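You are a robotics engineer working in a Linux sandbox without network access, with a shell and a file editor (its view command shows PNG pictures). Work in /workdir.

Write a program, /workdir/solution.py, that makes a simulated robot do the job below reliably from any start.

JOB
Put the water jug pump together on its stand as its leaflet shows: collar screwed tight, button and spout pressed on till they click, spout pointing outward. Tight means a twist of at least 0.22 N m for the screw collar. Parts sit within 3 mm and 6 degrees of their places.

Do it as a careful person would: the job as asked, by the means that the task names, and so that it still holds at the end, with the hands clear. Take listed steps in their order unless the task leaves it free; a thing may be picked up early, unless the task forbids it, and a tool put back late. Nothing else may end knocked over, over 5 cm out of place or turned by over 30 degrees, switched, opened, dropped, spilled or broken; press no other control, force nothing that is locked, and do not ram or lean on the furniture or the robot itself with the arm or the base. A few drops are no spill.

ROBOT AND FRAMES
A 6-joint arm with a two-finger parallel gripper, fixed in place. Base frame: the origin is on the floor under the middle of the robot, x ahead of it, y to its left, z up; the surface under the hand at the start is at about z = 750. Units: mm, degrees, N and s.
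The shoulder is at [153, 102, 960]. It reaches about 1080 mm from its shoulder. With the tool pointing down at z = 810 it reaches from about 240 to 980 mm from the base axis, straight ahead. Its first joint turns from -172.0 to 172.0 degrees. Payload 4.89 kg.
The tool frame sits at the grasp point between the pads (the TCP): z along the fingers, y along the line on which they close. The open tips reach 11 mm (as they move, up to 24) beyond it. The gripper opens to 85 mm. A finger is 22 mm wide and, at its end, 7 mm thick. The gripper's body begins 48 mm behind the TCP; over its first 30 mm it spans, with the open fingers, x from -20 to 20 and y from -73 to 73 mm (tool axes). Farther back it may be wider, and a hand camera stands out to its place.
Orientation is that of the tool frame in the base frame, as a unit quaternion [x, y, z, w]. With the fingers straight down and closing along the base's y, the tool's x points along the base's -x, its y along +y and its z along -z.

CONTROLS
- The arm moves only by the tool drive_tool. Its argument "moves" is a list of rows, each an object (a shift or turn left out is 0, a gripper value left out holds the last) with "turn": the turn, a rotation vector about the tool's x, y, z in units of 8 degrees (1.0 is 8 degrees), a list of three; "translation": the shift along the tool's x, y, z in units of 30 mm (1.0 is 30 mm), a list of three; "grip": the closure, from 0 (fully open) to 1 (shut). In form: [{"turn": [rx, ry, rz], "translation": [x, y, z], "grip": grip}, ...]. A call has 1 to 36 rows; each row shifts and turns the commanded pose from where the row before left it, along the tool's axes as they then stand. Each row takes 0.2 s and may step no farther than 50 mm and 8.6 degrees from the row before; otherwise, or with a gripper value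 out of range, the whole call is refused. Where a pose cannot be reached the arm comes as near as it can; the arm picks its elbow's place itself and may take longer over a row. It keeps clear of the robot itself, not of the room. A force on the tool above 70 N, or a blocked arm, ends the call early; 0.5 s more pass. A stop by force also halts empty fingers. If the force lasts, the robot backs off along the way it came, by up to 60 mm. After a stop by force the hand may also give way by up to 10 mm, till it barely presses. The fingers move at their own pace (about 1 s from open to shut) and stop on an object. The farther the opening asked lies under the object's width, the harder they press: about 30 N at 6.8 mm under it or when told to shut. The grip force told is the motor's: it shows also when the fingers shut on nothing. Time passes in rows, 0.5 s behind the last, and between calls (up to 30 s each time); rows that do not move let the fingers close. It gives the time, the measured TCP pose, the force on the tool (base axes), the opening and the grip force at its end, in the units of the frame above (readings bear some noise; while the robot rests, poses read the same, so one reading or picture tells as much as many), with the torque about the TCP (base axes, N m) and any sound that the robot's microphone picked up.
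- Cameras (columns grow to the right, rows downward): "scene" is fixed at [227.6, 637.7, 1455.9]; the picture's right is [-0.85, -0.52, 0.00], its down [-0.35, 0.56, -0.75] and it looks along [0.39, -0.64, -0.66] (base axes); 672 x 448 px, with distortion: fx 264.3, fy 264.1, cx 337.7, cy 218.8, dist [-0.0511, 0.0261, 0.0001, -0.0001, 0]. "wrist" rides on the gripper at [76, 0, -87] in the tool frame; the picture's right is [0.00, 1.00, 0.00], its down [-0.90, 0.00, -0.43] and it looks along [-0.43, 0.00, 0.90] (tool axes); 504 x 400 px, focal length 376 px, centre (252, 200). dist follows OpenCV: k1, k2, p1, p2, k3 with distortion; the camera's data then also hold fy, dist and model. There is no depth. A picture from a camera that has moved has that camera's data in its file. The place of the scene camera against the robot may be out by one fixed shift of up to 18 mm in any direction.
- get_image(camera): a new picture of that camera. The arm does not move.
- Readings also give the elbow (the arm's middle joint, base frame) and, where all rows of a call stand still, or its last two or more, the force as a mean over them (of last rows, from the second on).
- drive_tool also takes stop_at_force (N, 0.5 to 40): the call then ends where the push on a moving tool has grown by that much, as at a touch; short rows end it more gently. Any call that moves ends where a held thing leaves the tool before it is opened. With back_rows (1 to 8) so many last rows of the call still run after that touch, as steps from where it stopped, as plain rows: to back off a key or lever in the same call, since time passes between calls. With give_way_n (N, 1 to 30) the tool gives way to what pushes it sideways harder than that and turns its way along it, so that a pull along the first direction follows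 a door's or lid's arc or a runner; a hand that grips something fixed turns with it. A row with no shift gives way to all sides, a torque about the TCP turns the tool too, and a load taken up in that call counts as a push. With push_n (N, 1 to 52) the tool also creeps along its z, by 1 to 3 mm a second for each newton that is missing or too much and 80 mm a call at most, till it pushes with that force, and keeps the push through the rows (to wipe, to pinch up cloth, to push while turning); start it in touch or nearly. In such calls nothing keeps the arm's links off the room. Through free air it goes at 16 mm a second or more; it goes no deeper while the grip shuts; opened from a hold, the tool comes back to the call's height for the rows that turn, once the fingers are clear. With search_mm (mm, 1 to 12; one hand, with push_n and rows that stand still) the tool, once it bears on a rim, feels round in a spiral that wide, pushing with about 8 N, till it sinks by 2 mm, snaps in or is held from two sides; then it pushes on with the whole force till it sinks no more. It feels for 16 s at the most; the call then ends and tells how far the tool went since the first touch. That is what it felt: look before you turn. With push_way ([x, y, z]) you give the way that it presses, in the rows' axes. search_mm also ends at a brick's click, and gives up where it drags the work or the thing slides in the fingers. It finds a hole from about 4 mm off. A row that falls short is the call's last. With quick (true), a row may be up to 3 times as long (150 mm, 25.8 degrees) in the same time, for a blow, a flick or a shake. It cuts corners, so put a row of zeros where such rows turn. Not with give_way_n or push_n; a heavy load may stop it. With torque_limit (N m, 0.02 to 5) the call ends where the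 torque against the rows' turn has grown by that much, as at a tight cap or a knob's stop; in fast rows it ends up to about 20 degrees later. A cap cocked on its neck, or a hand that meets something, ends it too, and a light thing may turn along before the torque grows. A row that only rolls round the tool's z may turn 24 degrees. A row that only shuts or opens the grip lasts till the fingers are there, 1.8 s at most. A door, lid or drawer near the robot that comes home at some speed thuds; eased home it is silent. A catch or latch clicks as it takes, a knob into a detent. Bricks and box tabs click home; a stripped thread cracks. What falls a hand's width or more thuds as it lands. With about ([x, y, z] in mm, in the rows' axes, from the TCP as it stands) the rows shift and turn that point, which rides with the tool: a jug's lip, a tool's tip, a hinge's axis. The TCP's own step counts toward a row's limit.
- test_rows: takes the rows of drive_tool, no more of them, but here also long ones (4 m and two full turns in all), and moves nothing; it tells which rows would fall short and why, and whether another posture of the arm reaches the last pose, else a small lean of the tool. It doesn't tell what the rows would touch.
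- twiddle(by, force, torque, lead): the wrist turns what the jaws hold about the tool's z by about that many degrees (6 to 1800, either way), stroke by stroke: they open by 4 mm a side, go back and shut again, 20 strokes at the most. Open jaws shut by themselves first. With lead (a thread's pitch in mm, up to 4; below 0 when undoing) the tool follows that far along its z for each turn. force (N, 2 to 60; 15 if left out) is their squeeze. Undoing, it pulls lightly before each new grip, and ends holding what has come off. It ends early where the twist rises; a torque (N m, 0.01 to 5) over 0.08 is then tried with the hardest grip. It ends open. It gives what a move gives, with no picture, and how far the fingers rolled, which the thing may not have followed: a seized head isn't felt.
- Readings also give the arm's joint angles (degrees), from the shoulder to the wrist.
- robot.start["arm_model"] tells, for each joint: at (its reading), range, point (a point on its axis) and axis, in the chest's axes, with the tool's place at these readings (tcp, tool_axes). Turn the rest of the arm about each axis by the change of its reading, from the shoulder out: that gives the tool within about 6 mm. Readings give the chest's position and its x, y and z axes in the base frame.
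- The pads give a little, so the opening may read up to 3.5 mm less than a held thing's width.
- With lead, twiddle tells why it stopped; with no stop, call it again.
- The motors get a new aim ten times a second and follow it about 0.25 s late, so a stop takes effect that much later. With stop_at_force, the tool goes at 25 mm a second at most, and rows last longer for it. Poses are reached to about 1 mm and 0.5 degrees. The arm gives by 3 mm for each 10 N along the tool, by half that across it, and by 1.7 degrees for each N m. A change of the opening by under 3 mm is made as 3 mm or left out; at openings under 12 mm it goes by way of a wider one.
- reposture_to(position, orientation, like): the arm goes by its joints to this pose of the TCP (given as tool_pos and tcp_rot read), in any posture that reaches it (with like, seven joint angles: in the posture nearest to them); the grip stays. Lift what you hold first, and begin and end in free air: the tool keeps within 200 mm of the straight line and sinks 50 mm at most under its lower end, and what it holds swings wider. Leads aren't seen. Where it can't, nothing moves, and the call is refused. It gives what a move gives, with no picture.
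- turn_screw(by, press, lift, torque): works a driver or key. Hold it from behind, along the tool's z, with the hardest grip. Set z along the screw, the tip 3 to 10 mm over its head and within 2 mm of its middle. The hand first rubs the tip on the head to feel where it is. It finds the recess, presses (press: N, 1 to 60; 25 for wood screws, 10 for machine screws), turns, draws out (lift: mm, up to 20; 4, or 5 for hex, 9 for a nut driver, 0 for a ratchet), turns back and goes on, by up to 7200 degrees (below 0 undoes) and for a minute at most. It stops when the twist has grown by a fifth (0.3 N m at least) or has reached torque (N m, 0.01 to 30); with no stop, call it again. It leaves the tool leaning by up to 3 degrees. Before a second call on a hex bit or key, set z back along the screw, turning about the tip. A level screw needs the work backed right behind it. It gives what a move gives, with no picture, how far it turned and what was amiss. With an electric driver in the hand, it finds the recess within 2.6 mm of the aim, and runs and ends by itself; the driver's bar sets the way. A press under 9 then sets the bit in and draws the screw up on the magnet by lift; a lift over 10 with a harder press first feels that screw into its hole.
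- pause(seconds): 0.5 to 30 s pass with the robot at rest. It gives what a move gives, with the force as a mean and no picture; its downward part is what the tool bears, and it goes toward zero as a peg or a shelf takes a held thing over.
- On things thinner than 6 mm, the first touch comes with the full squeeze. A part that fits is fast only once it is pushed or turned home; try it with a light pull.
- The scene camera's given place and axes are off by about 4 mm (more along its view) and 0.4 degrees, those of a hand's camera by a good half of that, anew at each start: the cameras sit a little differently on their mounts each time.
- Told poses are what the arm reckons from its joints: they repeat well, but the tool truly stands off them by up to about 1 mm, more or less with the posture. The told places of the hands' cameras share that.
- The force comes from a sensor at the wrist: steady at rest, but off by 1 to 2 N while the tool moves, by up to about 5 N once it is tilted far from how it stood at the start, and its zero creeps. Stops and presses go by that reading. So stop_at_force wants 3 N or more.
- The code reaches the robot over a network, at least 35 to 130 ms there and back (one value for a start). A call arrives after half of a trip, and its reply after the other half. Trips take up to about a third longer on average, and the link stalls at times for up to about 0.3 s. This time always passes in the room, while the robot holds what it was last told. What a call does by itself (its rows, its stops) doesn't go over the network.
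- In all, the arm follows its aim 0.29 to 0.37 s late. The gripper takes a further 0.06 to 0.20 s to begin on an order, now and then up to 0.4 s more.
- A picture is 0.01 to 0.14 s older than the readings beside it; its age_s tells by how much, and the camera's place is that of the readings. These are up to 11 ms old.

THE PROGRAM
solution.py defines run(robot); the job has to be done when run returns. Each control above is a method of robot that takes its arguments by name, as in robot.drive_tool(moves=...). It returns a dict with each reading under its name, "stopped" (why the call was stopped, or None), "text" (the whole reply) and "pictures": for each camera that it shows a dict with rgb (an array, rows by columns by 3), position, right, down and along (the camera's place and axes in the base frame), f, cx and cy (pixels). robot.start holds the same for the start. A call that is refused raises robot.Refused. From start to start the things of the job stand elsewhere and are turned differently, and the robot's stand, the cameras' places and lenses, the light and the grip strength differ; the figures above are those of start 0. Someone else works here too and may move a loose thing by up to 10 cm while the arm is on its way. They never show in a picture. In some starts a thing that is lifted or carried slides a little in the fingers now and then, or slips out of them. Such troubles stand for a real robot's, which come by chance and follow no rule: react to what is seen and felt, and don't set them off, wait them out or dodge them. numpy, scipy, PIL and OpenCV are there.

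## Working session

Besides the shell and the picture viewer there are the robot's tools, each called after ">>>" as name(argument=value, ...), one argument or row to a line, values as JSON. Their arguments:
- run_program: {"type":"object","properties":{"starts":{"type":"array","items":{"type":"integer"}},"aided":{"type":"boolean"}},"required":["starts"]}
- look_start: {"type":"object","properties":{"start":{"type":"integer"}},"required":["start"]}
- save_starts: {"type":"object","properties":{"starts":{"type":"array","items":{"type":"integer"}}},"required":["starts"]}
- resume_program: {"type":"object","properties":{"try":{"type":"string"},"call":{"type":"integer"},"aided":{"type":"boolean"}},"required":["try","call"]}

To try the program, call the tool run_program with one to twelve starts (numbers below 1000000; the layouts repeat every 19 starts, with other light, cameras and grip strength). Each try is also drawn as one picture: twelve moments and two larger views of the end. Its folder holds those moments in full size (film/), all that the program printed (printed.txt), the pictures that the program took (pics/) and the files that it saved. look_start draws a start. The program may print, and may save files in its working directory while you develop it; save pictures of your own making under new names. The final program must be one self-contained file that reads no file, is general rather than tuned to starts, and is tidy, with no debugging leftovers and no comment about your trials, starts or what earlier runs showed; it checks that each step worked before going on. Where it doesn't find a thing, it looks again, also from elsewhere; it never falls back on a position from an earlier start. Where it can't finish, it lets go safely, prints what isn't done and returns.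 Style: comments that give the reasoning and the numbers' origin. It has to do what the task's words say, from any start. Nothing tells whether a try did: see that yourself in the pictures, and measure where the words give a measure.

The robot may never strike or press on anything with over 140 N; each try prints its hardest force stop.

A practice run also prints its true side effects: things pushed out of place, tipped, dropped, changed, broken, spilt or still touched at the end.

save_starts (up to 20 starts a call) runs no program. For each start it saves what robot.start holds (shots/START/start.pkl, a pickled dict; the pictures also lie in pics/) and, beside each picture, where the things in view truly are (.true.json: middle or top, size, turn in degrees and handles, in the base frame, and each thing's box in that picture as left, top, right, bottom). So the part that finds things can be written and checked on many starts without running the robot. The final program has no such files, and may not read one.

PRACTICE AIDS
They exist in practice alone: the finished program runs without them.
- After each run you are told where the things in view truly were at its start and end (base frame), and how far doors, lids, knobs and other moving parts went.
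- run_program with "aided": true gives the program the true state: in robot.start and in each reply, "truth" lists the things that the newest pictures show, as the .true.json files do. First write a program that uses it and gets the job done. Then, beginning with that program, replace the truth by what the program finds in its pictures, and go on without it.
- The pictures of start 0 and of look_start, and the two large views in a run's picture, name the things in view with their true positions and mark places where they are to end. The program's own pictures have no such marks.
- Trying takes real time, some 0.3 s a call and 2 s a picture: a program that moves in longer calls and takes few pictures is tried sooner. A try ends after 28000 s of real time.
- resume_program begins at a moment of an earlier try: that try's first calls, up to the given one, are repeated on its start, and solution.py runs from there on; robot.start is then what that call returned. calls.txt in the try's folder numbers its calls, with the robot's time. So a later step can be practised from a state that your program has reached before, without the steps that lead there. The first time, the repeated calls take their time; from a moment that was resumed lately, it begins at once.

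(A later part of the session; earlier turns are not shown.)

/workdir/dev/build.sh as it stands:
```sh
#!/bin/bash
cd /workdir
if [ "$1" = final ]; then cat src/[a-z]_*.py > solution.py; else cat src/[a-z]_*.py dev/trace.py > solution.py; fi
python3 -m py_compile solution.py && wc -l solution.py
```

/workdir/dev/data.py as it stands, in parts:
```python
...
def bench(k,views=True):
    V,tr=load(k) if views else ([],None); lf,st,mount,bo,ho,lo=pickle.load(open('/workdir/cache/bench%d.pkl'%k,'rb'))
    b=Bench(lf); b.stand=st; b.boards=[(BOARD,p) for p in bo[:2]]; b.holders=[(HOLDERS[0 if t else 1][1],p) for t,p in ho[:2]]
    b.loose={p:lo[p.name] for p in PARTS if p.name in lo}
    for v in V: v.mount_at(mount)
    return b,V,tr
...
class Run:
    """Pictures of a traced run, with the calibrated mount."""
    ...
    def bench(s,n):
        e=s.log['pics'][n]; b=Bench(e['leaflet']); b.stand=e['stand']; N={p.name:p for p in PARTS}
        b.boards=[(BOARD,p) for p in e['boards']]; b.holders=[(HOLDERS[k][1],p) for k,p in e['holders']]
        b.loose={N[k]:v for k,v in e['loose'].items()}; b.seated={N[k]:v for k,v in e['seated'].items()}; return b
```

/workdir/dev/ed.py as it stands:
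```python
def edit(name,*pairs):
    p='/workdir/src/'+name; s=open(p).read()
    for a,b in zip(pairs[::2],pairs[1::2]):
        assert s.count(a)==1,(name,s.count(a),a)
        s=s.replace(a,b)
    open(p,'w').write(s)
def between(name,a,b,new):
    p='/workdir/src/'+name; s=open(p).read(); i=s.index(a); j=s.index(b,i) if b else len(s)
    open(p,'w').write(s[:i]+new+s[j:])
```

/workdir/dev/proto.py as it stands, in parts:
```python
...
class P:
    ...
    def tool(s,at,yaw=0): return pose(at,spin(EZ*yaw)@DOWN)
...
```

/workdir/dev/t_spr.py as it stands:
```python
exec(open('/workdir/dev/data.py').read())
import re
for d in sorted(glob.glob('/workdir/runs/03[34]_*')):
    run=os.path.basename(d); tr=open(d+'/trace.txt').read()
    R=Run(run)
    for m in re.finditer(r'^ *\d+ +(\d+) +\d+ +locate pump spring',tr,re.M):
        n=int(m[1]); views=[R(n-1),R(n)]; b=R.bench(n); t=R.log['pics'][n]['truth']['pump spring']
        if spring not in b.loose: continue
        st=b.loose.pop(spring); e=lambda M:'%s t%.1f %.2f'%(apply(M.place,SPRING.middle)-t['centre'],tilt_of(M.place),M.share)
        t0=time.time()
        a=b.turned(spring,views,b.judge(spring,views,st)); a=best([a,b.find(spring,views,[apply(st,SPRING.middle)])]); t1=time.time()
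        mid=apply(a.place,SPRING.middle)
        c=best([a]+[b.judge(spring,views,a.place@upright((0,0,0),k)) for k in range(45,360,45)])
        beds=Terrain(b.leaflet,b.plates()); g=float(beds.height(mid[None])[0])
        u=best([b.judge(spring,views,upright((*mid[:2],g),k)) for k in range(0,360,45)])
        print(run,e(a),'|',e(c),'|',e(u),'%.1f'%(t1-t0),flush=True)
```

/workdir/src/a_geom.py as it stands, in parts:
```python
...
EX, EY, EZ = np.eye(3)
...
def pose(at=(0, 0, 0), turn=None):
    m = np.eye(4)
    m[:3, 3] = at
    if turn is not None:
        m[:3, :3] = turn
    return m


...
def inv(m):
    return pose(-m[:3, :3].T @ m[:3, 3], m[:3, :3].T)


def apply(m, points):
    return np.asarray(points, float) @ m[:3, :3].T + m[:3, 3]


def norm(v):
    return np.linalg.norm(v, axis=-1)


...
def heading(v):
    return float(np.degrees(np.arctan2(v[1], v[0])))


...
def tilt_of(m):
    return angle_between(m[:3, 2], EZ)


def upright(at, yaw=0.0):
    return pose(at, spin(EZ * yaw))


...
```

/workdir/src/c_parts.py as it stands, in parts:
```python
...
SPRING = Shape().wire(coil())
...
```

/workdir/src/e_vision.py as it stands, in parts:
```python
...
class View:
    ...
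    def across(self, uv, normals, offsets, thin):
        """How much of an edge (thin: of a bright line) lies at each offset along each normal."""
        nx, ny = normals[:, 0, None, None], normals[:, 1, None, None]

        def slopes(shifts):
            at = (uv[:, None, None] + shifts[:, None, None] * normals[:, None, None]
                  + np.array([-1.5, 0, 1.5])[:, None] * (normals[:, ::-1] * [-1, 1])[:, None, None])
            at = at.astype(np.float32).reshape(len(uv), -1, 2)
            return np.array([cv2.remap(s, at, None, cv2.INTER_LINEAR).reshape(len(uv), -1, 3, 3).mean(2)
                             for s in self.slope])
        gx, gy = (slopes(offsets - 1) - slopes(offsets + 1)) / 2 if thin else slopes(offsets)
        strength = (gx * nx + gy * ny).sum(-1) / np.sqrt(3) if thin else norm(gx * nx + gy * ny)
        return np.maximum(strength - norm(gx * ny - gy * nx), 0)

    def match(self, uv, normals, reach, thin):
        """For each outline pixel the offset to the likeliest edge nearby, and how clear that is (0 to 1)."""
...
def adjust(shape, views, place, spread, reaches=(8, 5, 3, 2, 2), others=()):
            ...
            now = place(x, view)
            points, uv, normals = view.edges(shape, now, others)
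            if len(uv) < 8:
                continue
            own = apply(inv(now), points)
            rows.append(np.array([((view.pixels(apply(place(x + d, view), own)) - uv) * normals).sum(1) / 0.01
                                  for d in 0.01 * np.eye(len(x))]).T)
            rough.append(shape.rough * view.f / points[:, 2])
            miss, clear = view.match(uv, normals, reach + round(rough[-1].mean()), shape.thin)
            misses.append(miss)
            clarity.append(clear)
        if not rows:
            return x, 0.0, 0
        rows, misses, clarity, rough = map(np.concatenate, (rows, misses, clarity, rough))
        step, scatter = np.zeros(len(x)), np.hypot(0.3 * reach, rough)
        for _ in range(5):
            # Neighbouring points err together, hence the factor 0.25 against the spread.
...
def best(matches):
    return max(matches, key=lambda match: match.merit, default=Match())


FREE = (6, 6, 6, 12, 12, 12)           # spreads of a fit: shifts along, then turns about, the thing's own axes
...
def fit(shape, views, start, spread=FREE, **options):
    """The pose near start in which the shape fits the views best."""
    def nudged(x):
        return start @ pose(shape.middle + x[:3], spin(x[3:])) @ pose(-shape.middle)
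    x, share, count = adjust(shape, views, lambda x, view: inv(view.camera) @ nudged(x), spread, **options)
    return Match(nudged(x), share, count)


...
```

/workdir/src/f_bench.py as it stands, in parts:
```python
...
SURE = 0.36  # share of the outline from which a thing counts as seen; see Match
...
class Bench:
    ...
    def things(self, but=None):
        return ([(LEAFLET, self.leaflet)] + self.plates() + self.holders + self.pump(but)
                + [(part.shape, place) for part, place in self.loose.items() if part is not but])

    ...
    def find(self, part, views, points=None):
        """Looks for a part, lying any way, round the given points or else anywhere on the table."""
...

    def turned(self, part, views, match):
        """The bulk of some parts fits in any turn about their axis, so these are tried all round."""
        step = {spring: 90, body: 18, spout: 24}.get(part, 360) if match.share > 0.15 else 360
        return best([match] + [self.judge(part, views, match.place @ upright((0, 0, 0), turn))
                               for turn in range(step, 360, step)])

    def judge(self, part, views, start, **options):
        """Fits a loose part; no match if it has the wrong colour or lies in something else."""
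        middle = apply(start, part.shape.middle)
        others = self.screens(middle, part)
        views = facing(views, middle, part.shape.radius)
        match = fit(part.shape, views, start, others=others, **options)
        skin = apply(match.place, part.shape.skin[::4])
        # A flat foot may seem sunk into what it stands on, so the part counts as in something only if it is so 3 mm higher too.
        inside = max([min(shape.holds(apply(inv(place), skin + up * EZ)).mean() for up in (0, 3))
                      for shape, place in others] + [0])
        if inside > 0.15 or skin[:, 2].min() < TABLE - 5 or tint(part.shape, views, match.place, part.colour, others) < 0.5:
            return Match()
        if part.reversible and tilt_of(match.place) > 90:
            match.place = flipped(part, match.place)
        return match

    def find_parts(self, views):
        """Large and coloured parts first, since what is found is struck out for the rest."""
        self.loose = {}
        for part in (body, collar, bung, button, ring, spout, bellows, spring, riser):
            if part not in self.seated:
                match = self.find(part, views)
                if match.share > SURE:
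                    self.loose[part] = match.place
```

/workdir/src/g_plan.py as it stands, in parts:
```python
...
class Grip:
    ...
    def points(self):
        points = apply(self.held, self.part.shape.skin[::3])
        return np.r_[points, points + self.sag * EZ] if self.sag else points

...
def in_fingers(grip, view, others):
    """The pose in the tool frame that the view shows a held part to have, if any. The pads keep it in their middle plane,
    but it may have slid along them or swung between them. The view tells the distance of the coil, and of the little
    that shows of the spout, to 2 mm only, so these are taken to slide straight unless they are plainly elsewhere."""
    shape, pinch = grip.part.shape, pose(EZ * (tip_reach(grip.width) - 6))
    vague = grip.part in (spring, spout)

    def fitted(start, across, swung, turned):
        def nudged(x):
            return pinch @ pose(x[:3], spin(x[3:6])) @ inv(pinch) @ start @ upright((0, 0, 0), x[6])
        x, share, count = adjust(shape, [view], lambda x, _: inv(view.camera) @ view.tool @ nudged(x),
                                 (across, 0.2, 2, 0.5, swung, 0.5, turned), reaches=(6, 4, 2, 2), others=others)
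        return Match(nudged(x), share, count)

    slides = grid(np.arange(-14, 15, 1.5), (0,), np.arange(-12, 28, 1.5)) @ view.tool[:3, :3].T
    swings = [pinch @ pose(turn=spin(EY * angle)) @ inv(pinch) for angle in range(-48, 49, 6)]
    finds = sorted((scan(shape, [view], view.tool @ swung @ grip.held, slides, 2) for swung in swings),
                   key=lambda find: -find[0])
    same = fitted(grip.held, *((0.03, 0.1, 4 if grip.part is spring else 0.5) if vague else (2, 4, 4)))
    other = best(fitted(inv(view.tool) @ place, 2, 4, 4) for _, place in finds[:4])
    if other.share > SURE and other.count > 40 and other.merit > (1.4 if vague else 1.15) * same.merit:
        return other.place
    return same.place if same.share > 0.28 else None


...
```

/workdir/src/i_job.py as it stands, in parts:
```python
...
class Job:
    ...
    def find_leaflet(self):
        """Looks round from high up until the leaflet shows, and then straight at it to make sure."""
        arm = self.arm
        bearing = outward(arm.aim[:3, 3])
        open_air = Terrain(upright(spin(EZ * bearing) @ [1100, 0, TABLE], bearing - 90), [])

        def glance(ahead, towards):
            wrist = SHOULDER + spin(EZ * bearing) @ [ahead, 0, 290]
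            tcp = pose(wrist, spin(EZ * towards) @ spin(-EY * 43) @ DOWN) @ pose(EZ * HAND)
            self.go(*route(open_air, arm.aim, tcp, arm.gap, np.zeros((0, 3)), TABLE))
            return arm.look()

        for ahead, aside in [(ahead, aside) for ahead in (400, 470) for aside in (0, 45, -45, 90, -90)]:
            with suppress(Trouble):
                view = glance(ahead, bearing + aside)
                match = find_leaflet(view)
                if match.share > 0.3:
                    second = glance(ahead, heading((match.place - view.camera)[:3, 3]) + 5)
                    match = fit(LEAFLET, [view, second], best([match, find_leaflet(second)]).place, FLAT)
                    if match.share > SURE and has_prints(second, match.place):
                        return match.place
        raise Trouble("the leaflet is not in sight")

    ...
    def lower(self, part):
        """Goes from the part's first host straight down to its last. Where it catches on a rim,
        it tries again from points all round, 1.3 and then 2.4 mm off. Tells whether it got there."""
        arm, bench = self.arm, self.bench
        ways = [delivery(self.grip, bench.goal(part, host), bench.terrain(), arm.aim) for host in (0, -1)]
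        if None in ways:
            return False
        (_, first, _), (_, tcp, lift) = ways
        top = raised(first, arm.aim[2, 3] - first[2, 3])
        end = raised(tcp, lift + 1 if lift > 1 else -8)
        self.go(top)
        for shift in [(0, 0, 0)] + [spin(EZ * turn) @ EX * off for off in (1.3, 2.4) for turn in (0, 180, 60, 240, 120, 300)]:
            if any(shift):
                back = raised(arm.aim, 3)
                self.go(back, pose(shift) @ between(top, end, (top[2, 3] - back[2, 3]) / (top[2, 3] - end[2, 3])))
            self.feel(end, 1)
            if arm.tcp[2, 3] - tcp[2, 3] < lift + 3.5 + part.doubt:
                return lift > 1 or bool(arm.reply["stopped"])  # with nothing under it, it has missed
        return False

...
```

View /workdir/pics/a.png

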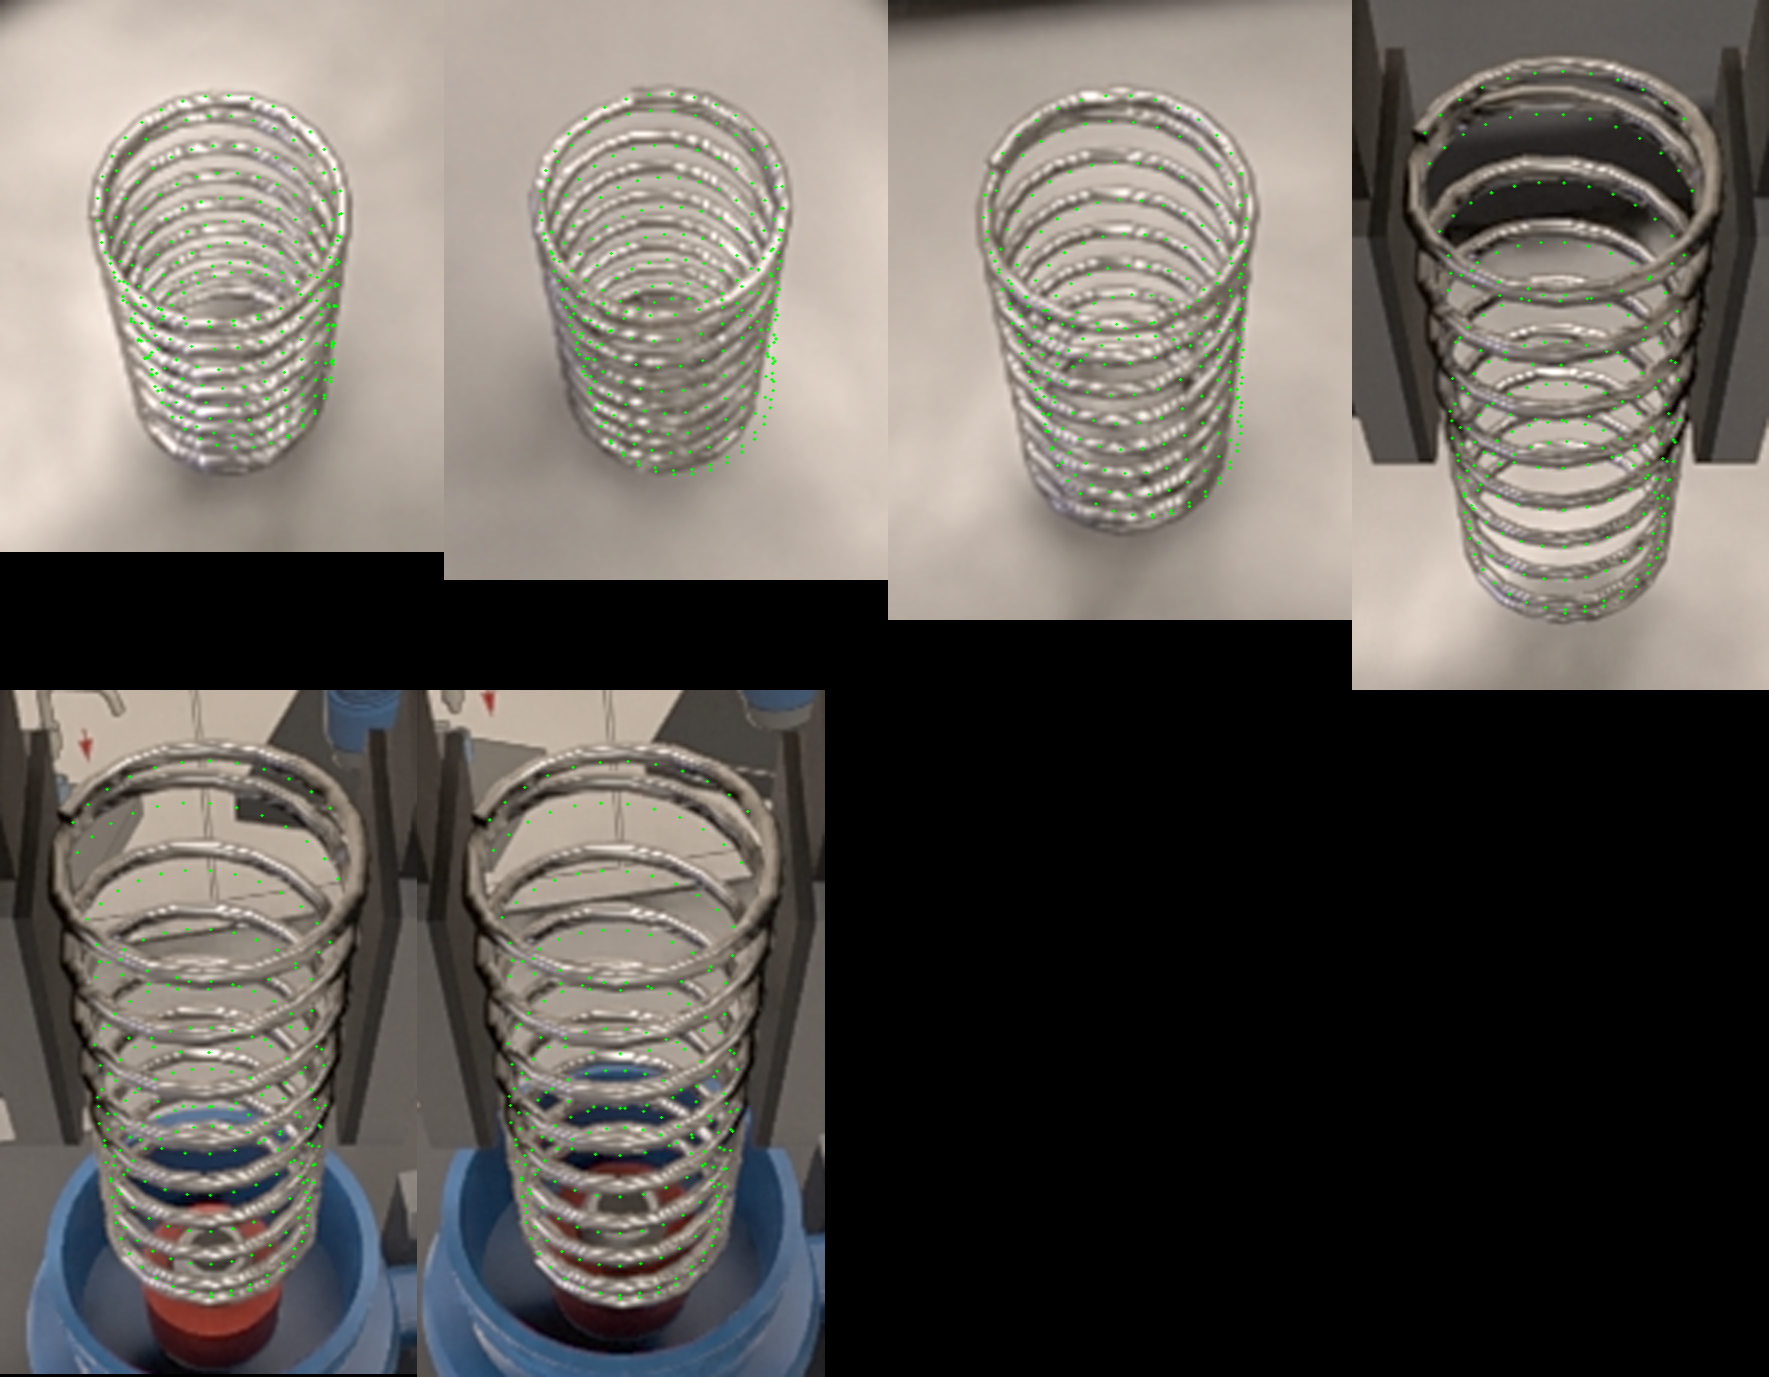

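```bash
cd /workdir && cat > dev/t_spr2.py <<'EOF'
exec(open('/workdir/dev/data.py').read())
import re
src=open('/workdir/src/e_vision.py').read()
mode=sys.argv[1]; W=float(sys.argv[2])
if mode!='old':
    src=src.replace("slopes(offsets - 1) - slopes(offsets + 1)","slopes(offsets - thin) - slopes(offsets + thin)")
    src=src.replace("round(rough[-1].mean()), shape.thin)","round(rough[-1].mean()), shape.thin and max(1, %f * view.f / points[:, 2].mean()))"%W)
    exec(src)
E=[];H=[]
for d in sorted(glob.glob('/workdir/runs/03[34]_*')):
    run=os.path.basename(d); tr=open(d+'/trace.txt').read()
    R=Run(run)
    for m in re.finditer(r'^ *\d+ +(\d+) +\d+ +locate pump spring',tr,re.M):
        n=int(m[1]); views=[R(n-1),R(n)]; b=R.bench(n); t=R.log['pics'][n]['truth']['pump spring']
        if spring not in b.loose: continue
        st=b.loose.pop(spring); e=lambda M:'%s t%.1f %.2f'%(apply(M.place,SPRING.middle)-t['centre'],tilt_of(M.place),M.share)
        a=b.turned(spring,views,b.judge(spring,views,st)); a=best([a,b.find(spring,views,[apply(st,SPRING.middle)])])
        E.append([*(apply(a.place,SPRING.middle)-t['centre']),tilt_of(a.place),a.share])
        out=[]
        for k in (n+2,n+3,n+4):
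            p=R.log['pics'][k]
            if not p['held']: continue
            v=R(k); t=p['truth']['pump spring']; bb=R.bench(k); T=v.tool@p['held'][1]
            T=pose(t['centre'],upright((0,0,0),heading(T[:3,0]))[:3,:3])@pose(-SPRING.middle)
            good=best(fit(SPRING,[v],T@upright((0,0,0),y),(1,1,2,1,1,10),reaches=(4,2,2),others=bb.things()) for y in range(0,360,30))
            bad=best(fit(SPRING,[v],v.tool@pose((dx,0,dz))@inv(v.tool)@good.place,(2,2,2,4,4,4),reaches=(6,4,2,2),others=bb.things()) for dx,dz in ((-13,12),(-7,7),(7,-7),(0,9),(-7,0),(7,0)))
            off=norm(apply(bad.place,SPRING.middle)-apply(good.place,SPRING.middle))
            H.append([*(apply(good.place,SPRING.middle)-t['centre']),good.share,bad.share if off>3 else np.nan])
            out.append('%.2f/%.2f'%tuple(H[-1][3:]))
        if 'start88' in run or 'start91' in run: print(run,E[-1],out)
E=np.array(E);H=np.array(H)
print(mode,W,'locate mean',E.mean(0),'sd',E.std(0),'max tilt',E[:,3].max(),'min share',E[:,4].min()); print('  hand mean',np.nanmean(H,0),'sd',np.nanstd(H,0),'min good',H[:,3].min(),'max bad',np.nanmax(H[:,4]))
EOF
export OMP_NUM_THREADS=1; (python3 dev/t_spr2.py old 0; python3 dev/t_spr2.py new 0.45) > /tmp/o1 2>&1 & (python3 dev/t_spr2.py new 0.6;  python3 dev/t_spr2.py new 0.75) > /tmp/o2 2>&1; wait; cat /tmp/o1 /tmp/o2 | sed 's/np.float64//g' | cut -c1-220
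```

```text
034_start88 [(0.09175088235093654), (-2.2119730353045455), (0.7077084507873224), 2.8709681298350507, 0.468768524051714] ['0.40/0.43', '0.59/0.49', '0.58/0.49']
034_start88 [(1.1768132985741886), (-2.356988395817268), (-2.031695233507662), 1.3411342506596193, 0.4418318909901619] ['0.54/0.46', '0.49/0.46', '0.50/0.49']
034_start91 [(0.7044507554380743), (-0.9840990916507053), (-1.2247428353593932), 1.1481572752280302, 0.4634439548158811] ['0.49/0.41', '0.56/0.44', '0.56/0.48']
old 0.0 locate mean [-0.07 -0.12  1.14  0.57  0.57] sd [0.66 0.74 1.1  0.59 0.06] max tilt 2.8709681298350507 min share 0.4418318909901619
  hand mean [-0.06  0.17 -0.09  0.54  0.45] sd [0.93 0.49 1.22 0.05 0.04] min good 0.39699735561388977 max bad 0.5592984122836575
034_start88 [(0.09175088235093654), (-2.2119730353045455), (0.7077084507873224), 2.8709681298350507, 0.468768524051714] ['0.38/0.42', '0.59/0.48', '0.57/0.47']
034_start88 [(1.1768132985741886), (-2.356988395817268), (-2.031695233507662), 1.3411342506596193, 0.4418318909901619] ['0.50/0.44', '0.48/0.46', '0.50/0.47']
034_start91 [(0.7044507554380743), (-0.9840990916507053), (-1.2247428353593932), 1.1481572752280302, 0.4634439548158811] ['0.46/0.40', '0.55/0.43', '0.55/0.47']
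new 0.45 locate mean [-0.07 -0.12  1.14  0.57  0.57] sd [0.66 0.74 1.1  0.59 0.06] max tilt 2.8709681298350507 min share 0.4418318909901619
  hand mean [-0.07  0.15 -0.11  0.53  0.45] sd [0.94 0.48 1.24 0.05 0.05] min good 0.38083792414706513 max bad 0.5704280699814905
034_start88 [(0.11647856762868969), (-2.2301374694561176), (0.6620697797371804), 2.9225403741736224, 0.4596823597972052] ['0.35/0.41', '0.59/0.47', '0.58/0.47']
034_start88 [(1.1457823992966496), (-2.3435101406503804), (-1.9116487163556712), 1.3364801331367164, 0.4378010948844413] ['0.45/0.44', '0.48/0.46', '0.51/0.46']
034_start91 [(0.6945687093526658), (-1.0181760670766948), (-1.2833786648641308), 1.0878122679576951, 0.4463476739540844] ['0.39/0.34', '0.51/0.40', '0.52/0.45']
new 0.6 locate mean [-0.01 -0.16  0.92  0.6   0.55] sd [0.77 0.88 1.52 0.62 0.06] max tilt 2.9225403741736224 min share 0.4378010948844413
  hand mean [-0.02  0.15 -0.17  0.5   0.43] sd [1.12 0.58 1.46 0.06 0.04] min good 0.34837610887564985 max bad 0.5283249158600539
034_start88 [(-0.8955632855876274), (-3.182840557377233), (-1.6628843044293262), 0.28648389036627003, 0.4368121573636397] ['0.33/0.37', '0.52/0.45', '0.55/0.46']
034_start88 [(1.4469482856653144), (-2.4382470561453715), (-4.856097095704399), 1.2936477301104663, 0.43359112620477597] ['0.44/0.45', '0.47/0.44', '0.48/0.46']
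034_start91 [(0.48494130197946106), (-2.2634385931607994), (-0.680655503460116), 0.5597079705235279, 0.4100979989822554] ['0.34/0.30', '0.47/0.39', '0.50/0.38']
new 0.75 locate mean [-0.06 -0.23  0.77  0.53  0.51] sd [0.81 1.09 1.97 0.39 0.05] max tilt 1.8550757989056235 min share 0.4100979989822554
  hand mean [ 0.01  0.09 -0.18  0.47  0.41] sd [1.12 0.59 1.56 0.06 0.05] min good 0.32630689700912874 max bad 0.5160358193207909
```

```bash
cd /workdir && sed -i 's/u=best(\[b.judge(spring,views,upright((\*mid\[:2\],g),k)) for k in range(0,360,45)\])/u=best([b.judge(spring,views,upright(apply(a.place,(0,0,64))-64*EZ,k),spread=(4,4,4,0.03,0.03,12)) for k in range(0,360,45)])/' dev/t_spr.py && OMP_NUM_THREADS=1 python3 dev/t_spr.py
```

```text
033_start64 [-0.15  0.21  1.75] t0.2 0.52 | [-0.21  0.19  1.12] t0.1 0.52 | [-0.2   0.17  1.42] t0.0 0.52 0.7
033_start65 [ 0.38 -0.07  1.75] t1.3 0.53 | [ 0.32 -0.23  2.69] t1.0 0.55 | [ 0.02 -0.42  2.  ] t0.0 0.56 0.6
033_start72 [-0.    0.23  2.05] t0.4 0.56 | [-0.    0.23  2.05] t0.4 0.56 | [-0.08  0.17  1.78] t0.0 0.55 0.5
033_start76 [-0.76 -0.43  1.45] t0.3 0.59 | [-0.76 -0.43  1.45] t0.3 0.59 | [-0.8  -0.5   2.14] t0.0 0.59 0.5
033_start77 [-0.65  0.33  0.82] t0.0 0.65 | [-0.58  0.38  1.44] t0.2 0.67 | [-0.59  0.35  1.01] t0.0 0.67 0.5
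033_start78 [-0.03  0.53  1.09] t0.3 0.57 | [-0.03  0.53  1.09] t0.3 0.57 | [-0.12  0.52  1.2 ] t0.0 0.56 0.6
033_start79 [0.82 0.07 1.03] t0.7 0.59 | [ 0.51 -0.06  0.48] t0.1 0.61 | [ 0.54 -0.08  1.14] t0.0 0.62 0.5
033_start80 [0.36 0.38 1.35] t0.3 0.54 | [0.36 0.38 1.35] t0.3 0.54 | [0.25 0.32 0.88] t0.0 0.56 0.6
033_start81 [-0.65  0.54  1.67] t0.3 0.66 | [-0.68  0.52  0.93] t0.2 0.66 | [-0.66  0.51  1.18] t0.0 0.66 0.5
033_start81 [-0.44 -0.39 -0.01] t0.1 0.60 | [-0.41 -0.39  0.81] t0.3 0.62 | [-0.46 -0.45  0.68] t0.0 0.61 0.5
033_start82 [-0.4  -0.08  1.29] t0.2 0.58 | [-0.31 -0.06  1.96] t0.2 0.61 | [-0.35 -0.06  1.63] t0.0 0.60 0.6
033_start83 [-0.45 -0.18  1.45] t0.2 0.58 | [-0.38 -0.13  2.12] t0.1 0.60 | [-0.42 -0.16  1.85] t0.0 0.60 0.5
033_start84 [0.91 0.33 1.81] t0.4 0.57 | [0.91 0.33 1.81] t0.4 0.57 | [0.86 0.22 1.91] t0.0 0.57 0.6
034_start72 [-0.02  0.33  2.12] t0.1 0.56 | [-0.04  0.3   1.28] t0.2 0.56 | [-0.05  0.33  1.92] t0.0 0.56 0.5
034_start77 [-0.42  0.58  1.62] t0.4 0.65 | [-0.44  0.53  0.85] t0.1 0.66 | [-0.42  0.53  1.05] t0.0 0.66 0.6
034_start85 [0.74 0.42 1.64] t1.3 0.53 | [ 0.32 -0.01  0.53] t0.2 0.61 | [ 0.31 -0.06  0.59] t0.0 0.61 0.5
034_start86 [-0.29  0.56  1.58] t0.5 0.54 | [-0.29  0.56  1.58] t0.5 0.54 | [-0.37  0.51  1.47] t0.0 0.53 0.6
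034_start88 [ 0.09 -2.21  0.71] t2.9 0.47 | [ 0.09 -2.21  0.71] t2.9 0.47 | [-0.45 -0.56  0.97] t0.0 0.53 0.6
034_start88 [ 1.18 -2.36 -2.03] t1.3 0.44 | [ 0.74 -1.51 -0.49] t1.8 0.46 | [ 0.26 -1.88 -2.43] t0.0 0.46 0.4
034_start89 [-0.95  0.02  0.35] t0.2 0.62 | [-0.95  0.02  0.35] t0.2 0.62 | [-0.98 -0.03  0.67] t0.0 0.63 0.5
034_start89 [-1.23  0.42 -0.68] t0.3 0.59 | [-1.27  0.37  0.46] t0.1 0.62 | [-1.24  0.36  0.78] t0.0 0.62 0.5
034_start90 [-0.04 -0.09  1.54] t0.5 0.56 | [-0.04 -0.09  1.54] t0.5 0.56 | [-0.17 -0.21  0.93] t0.0 0.56 0.5
034_start91 [ 0.7  -0.98 -1.22] t1.1 0.46 | [ 0.7  -0.98 -1.22] t1.1 0.46 | [-0.28  0.17 -0.29] t0.0 0.49 0.5
034_start92 [ 0.08 -0.48  1.06] t0.4 0.66 | [ 0.08 -0.48  1.06] t0.4 0.66 | [ 0.06 -0.53  1.07] t0.0 0.65 0.5
034_start93 [ 0.77 -0.53  3.23] t0.7 0.51 | [ 0.76 -0.44  1.03] t0.4 0.58 | [ 0.68 -0.49  1.17] t0.0 0.57 0.5
034_start94 [-1.36 -0.38  2.3 ] t0.3 0.58 | [-1.36 -0.38  2.3 ] t0.3 0.58 | [-1.41 -0.39  2.1 ] t0.0 0.58 0.6
```

```bash
cd /workdir && cat > /tmp/e.py <<'EOF'
exec(open('/workdir/dev/ed.py').read())
between('f_bench.py','    def turned(self','    def judge(','''    def turned(self, part, views, match):
        """The bulk of some parts fits in any turn about their axis, so these are tried all round.
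        A fit of the coil can settle with a false lean, so one that nearly stands is tried upright under its top."""
        step = {spring: 45, body: 18, spout: 24}.get(part)
        if not step or match.share < 0.15:
            return match
        start, spread = match.place, FREE
        if part is spring and tilt_of(start) < 8:
            start, spread = pose(apply(start, 64 * EZ) - 64 * EZ), (4, 4, 4, 0.03, 0.03, 12)
        return best([match] + [self.judge(part, views, start @ upright((0, 0, 0), turn), spread=spread)
                               for turn in range(0, 360, step)])

''')
edit('f_bench.py','''        """Large and coloured parts first, since what is found is struck out for the rest."""''',
'''        """Large and coloured parts first, since what is found is struck out for the rest.
        The coil's wire shows faintly from so far, so less is asked of it."""''',
'''                if match.share > SURE:
                    self.loose[part] = match.place''','''                if match.share > (0.8 if part is spring else 1) * SURE:
                    self.loose[part] = match.place''')
edit('g_plan.py','''    same = fitted(grip.held, *((0.03, 0.1, 4 if grip.part is spring else 0.5) if vague else (2, 4, 4)))''',
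'''    same = fitted(grip.held, *{spring: (0.03, 0.1, 4), spout: (0.03, 1.5, 0.5)}.get(grip.part, (2, 4, 4)))''')
edit('i_job.py','lift + 1 if lift > 1 else -8','lift + 1 if lift > 1 else -12',
'for ahead in (400, 470) for aside','for ahead in (400, 330, 470) for aside')
EOF
python3 /tmp/e.py; grep -n "leaflet" runs/034_start94/trace.txt | head; grep -h "find_leaflet" runs/03[1-4]_*/trace.txt | awk '{print $2,$4,$5,$6,$7,$8,$9}' | sort -n | uniq -c | sort -k2 -n | tail -70
```

```text
2:  22  10    6   ! find_leaflet  Trouble('the leaflet is not in sight')
3:  22  10    6 ! explore  Trouble('the leaflet is not in sight')
5:  28  13    8   find_leaflet  [860.7  67.  750. ] t0.0 y-90
      3 0 ! find_leaflet Trouble('the leaflet is not
      1 2 find_leaflet [ 971.4 -187.9 750. ]
      1 2 find_leaflet [1026. -45.5 750. ] t0.0
      1 2 find_leaflet [846. 503.7 750. ] t0.0
      1 2 find_leaflet [849.8 -70.8 750. ] t0.0
      1 2 find_leaflet [866.7 102.3 750. ] t0.0
      1 2 find_leaflet [869.8 103.2 750. ] t0.0
      1 2 find_leaflet [871.3 -11.7 750. ] t0.0
      1 2 find_leaflet [912.1 13.1 750. ] t0.0
      1 2 find_leaflet [920. 152.8 750. ] t0.0
      1 2 find_leaflet [921.1 150.1 750. ] t0.0
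      1 2 find_leaflet [962.4 -21. 750. ] t0.0
      2 2 find_leaflet [921.1 150.2 750. ] t0.0
      1 3 find_leaflet [ 912.2 -219.9 750. ]
      1 3 find_leaflet [874.9 -25.7 750. ] t0.0
      1 3 find_leaflet [973.7 64.3 750. ] t0.0
      1 4 find_leaflet [1020.1 -39.8 750. ] t0.0
      1 4 find_leaflet [702.3 714.2 750. ] t0.0
      1 4 find_leaflet [702.4 717.2 750. ] t0.0
      1 4 find_leaflet [844.4 504.5 750. ] t0.0
      1 4 find_leaflet [844.8 504.1 750. ] t0.0
      1 4 find_leaflet [860.3 66.6 750. ] t0.0
      1 4 find_leaflet [866.2 -9.7 750. ] t0.0
      1 4 find_leaflet [868.4 73.4 750. ] t0.0
      1 4 find_leaflet [871.4 -63.5 750. ] t0.0
      1 4 find_leaflet [875.6 86.4 750. ] t0.0
      1 4 find_leaflet [876.7 89.9 750. ] t0.0
      1 4 find_leaflet [877.5 -24.9 750. ] t0.0
      1 4 find_leaflet [877.6 5.9 750. ] t0.0
      1 4 find_leaflet [878.8 3. 750. ] t0.0
      1 4 find_leaflet [889.7 70.6 750. ] t0.0
      1 4 find_leaflet [889.7 70.7 750. ] t0.0
      1 4 find_leaflet [973.4 66.6 750. ] t0.0
      1 5 find_leaflet [847.3 -70.7 750. ] t0.0
      1 10 ! find_leaflet Trouble('the leaflet is not
      1 13 find_leaflet [860.7 67. 750. ] t0.0
```

```bash
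cd /workdir && dev/build.sh
```

```text
1811 solution.py
```

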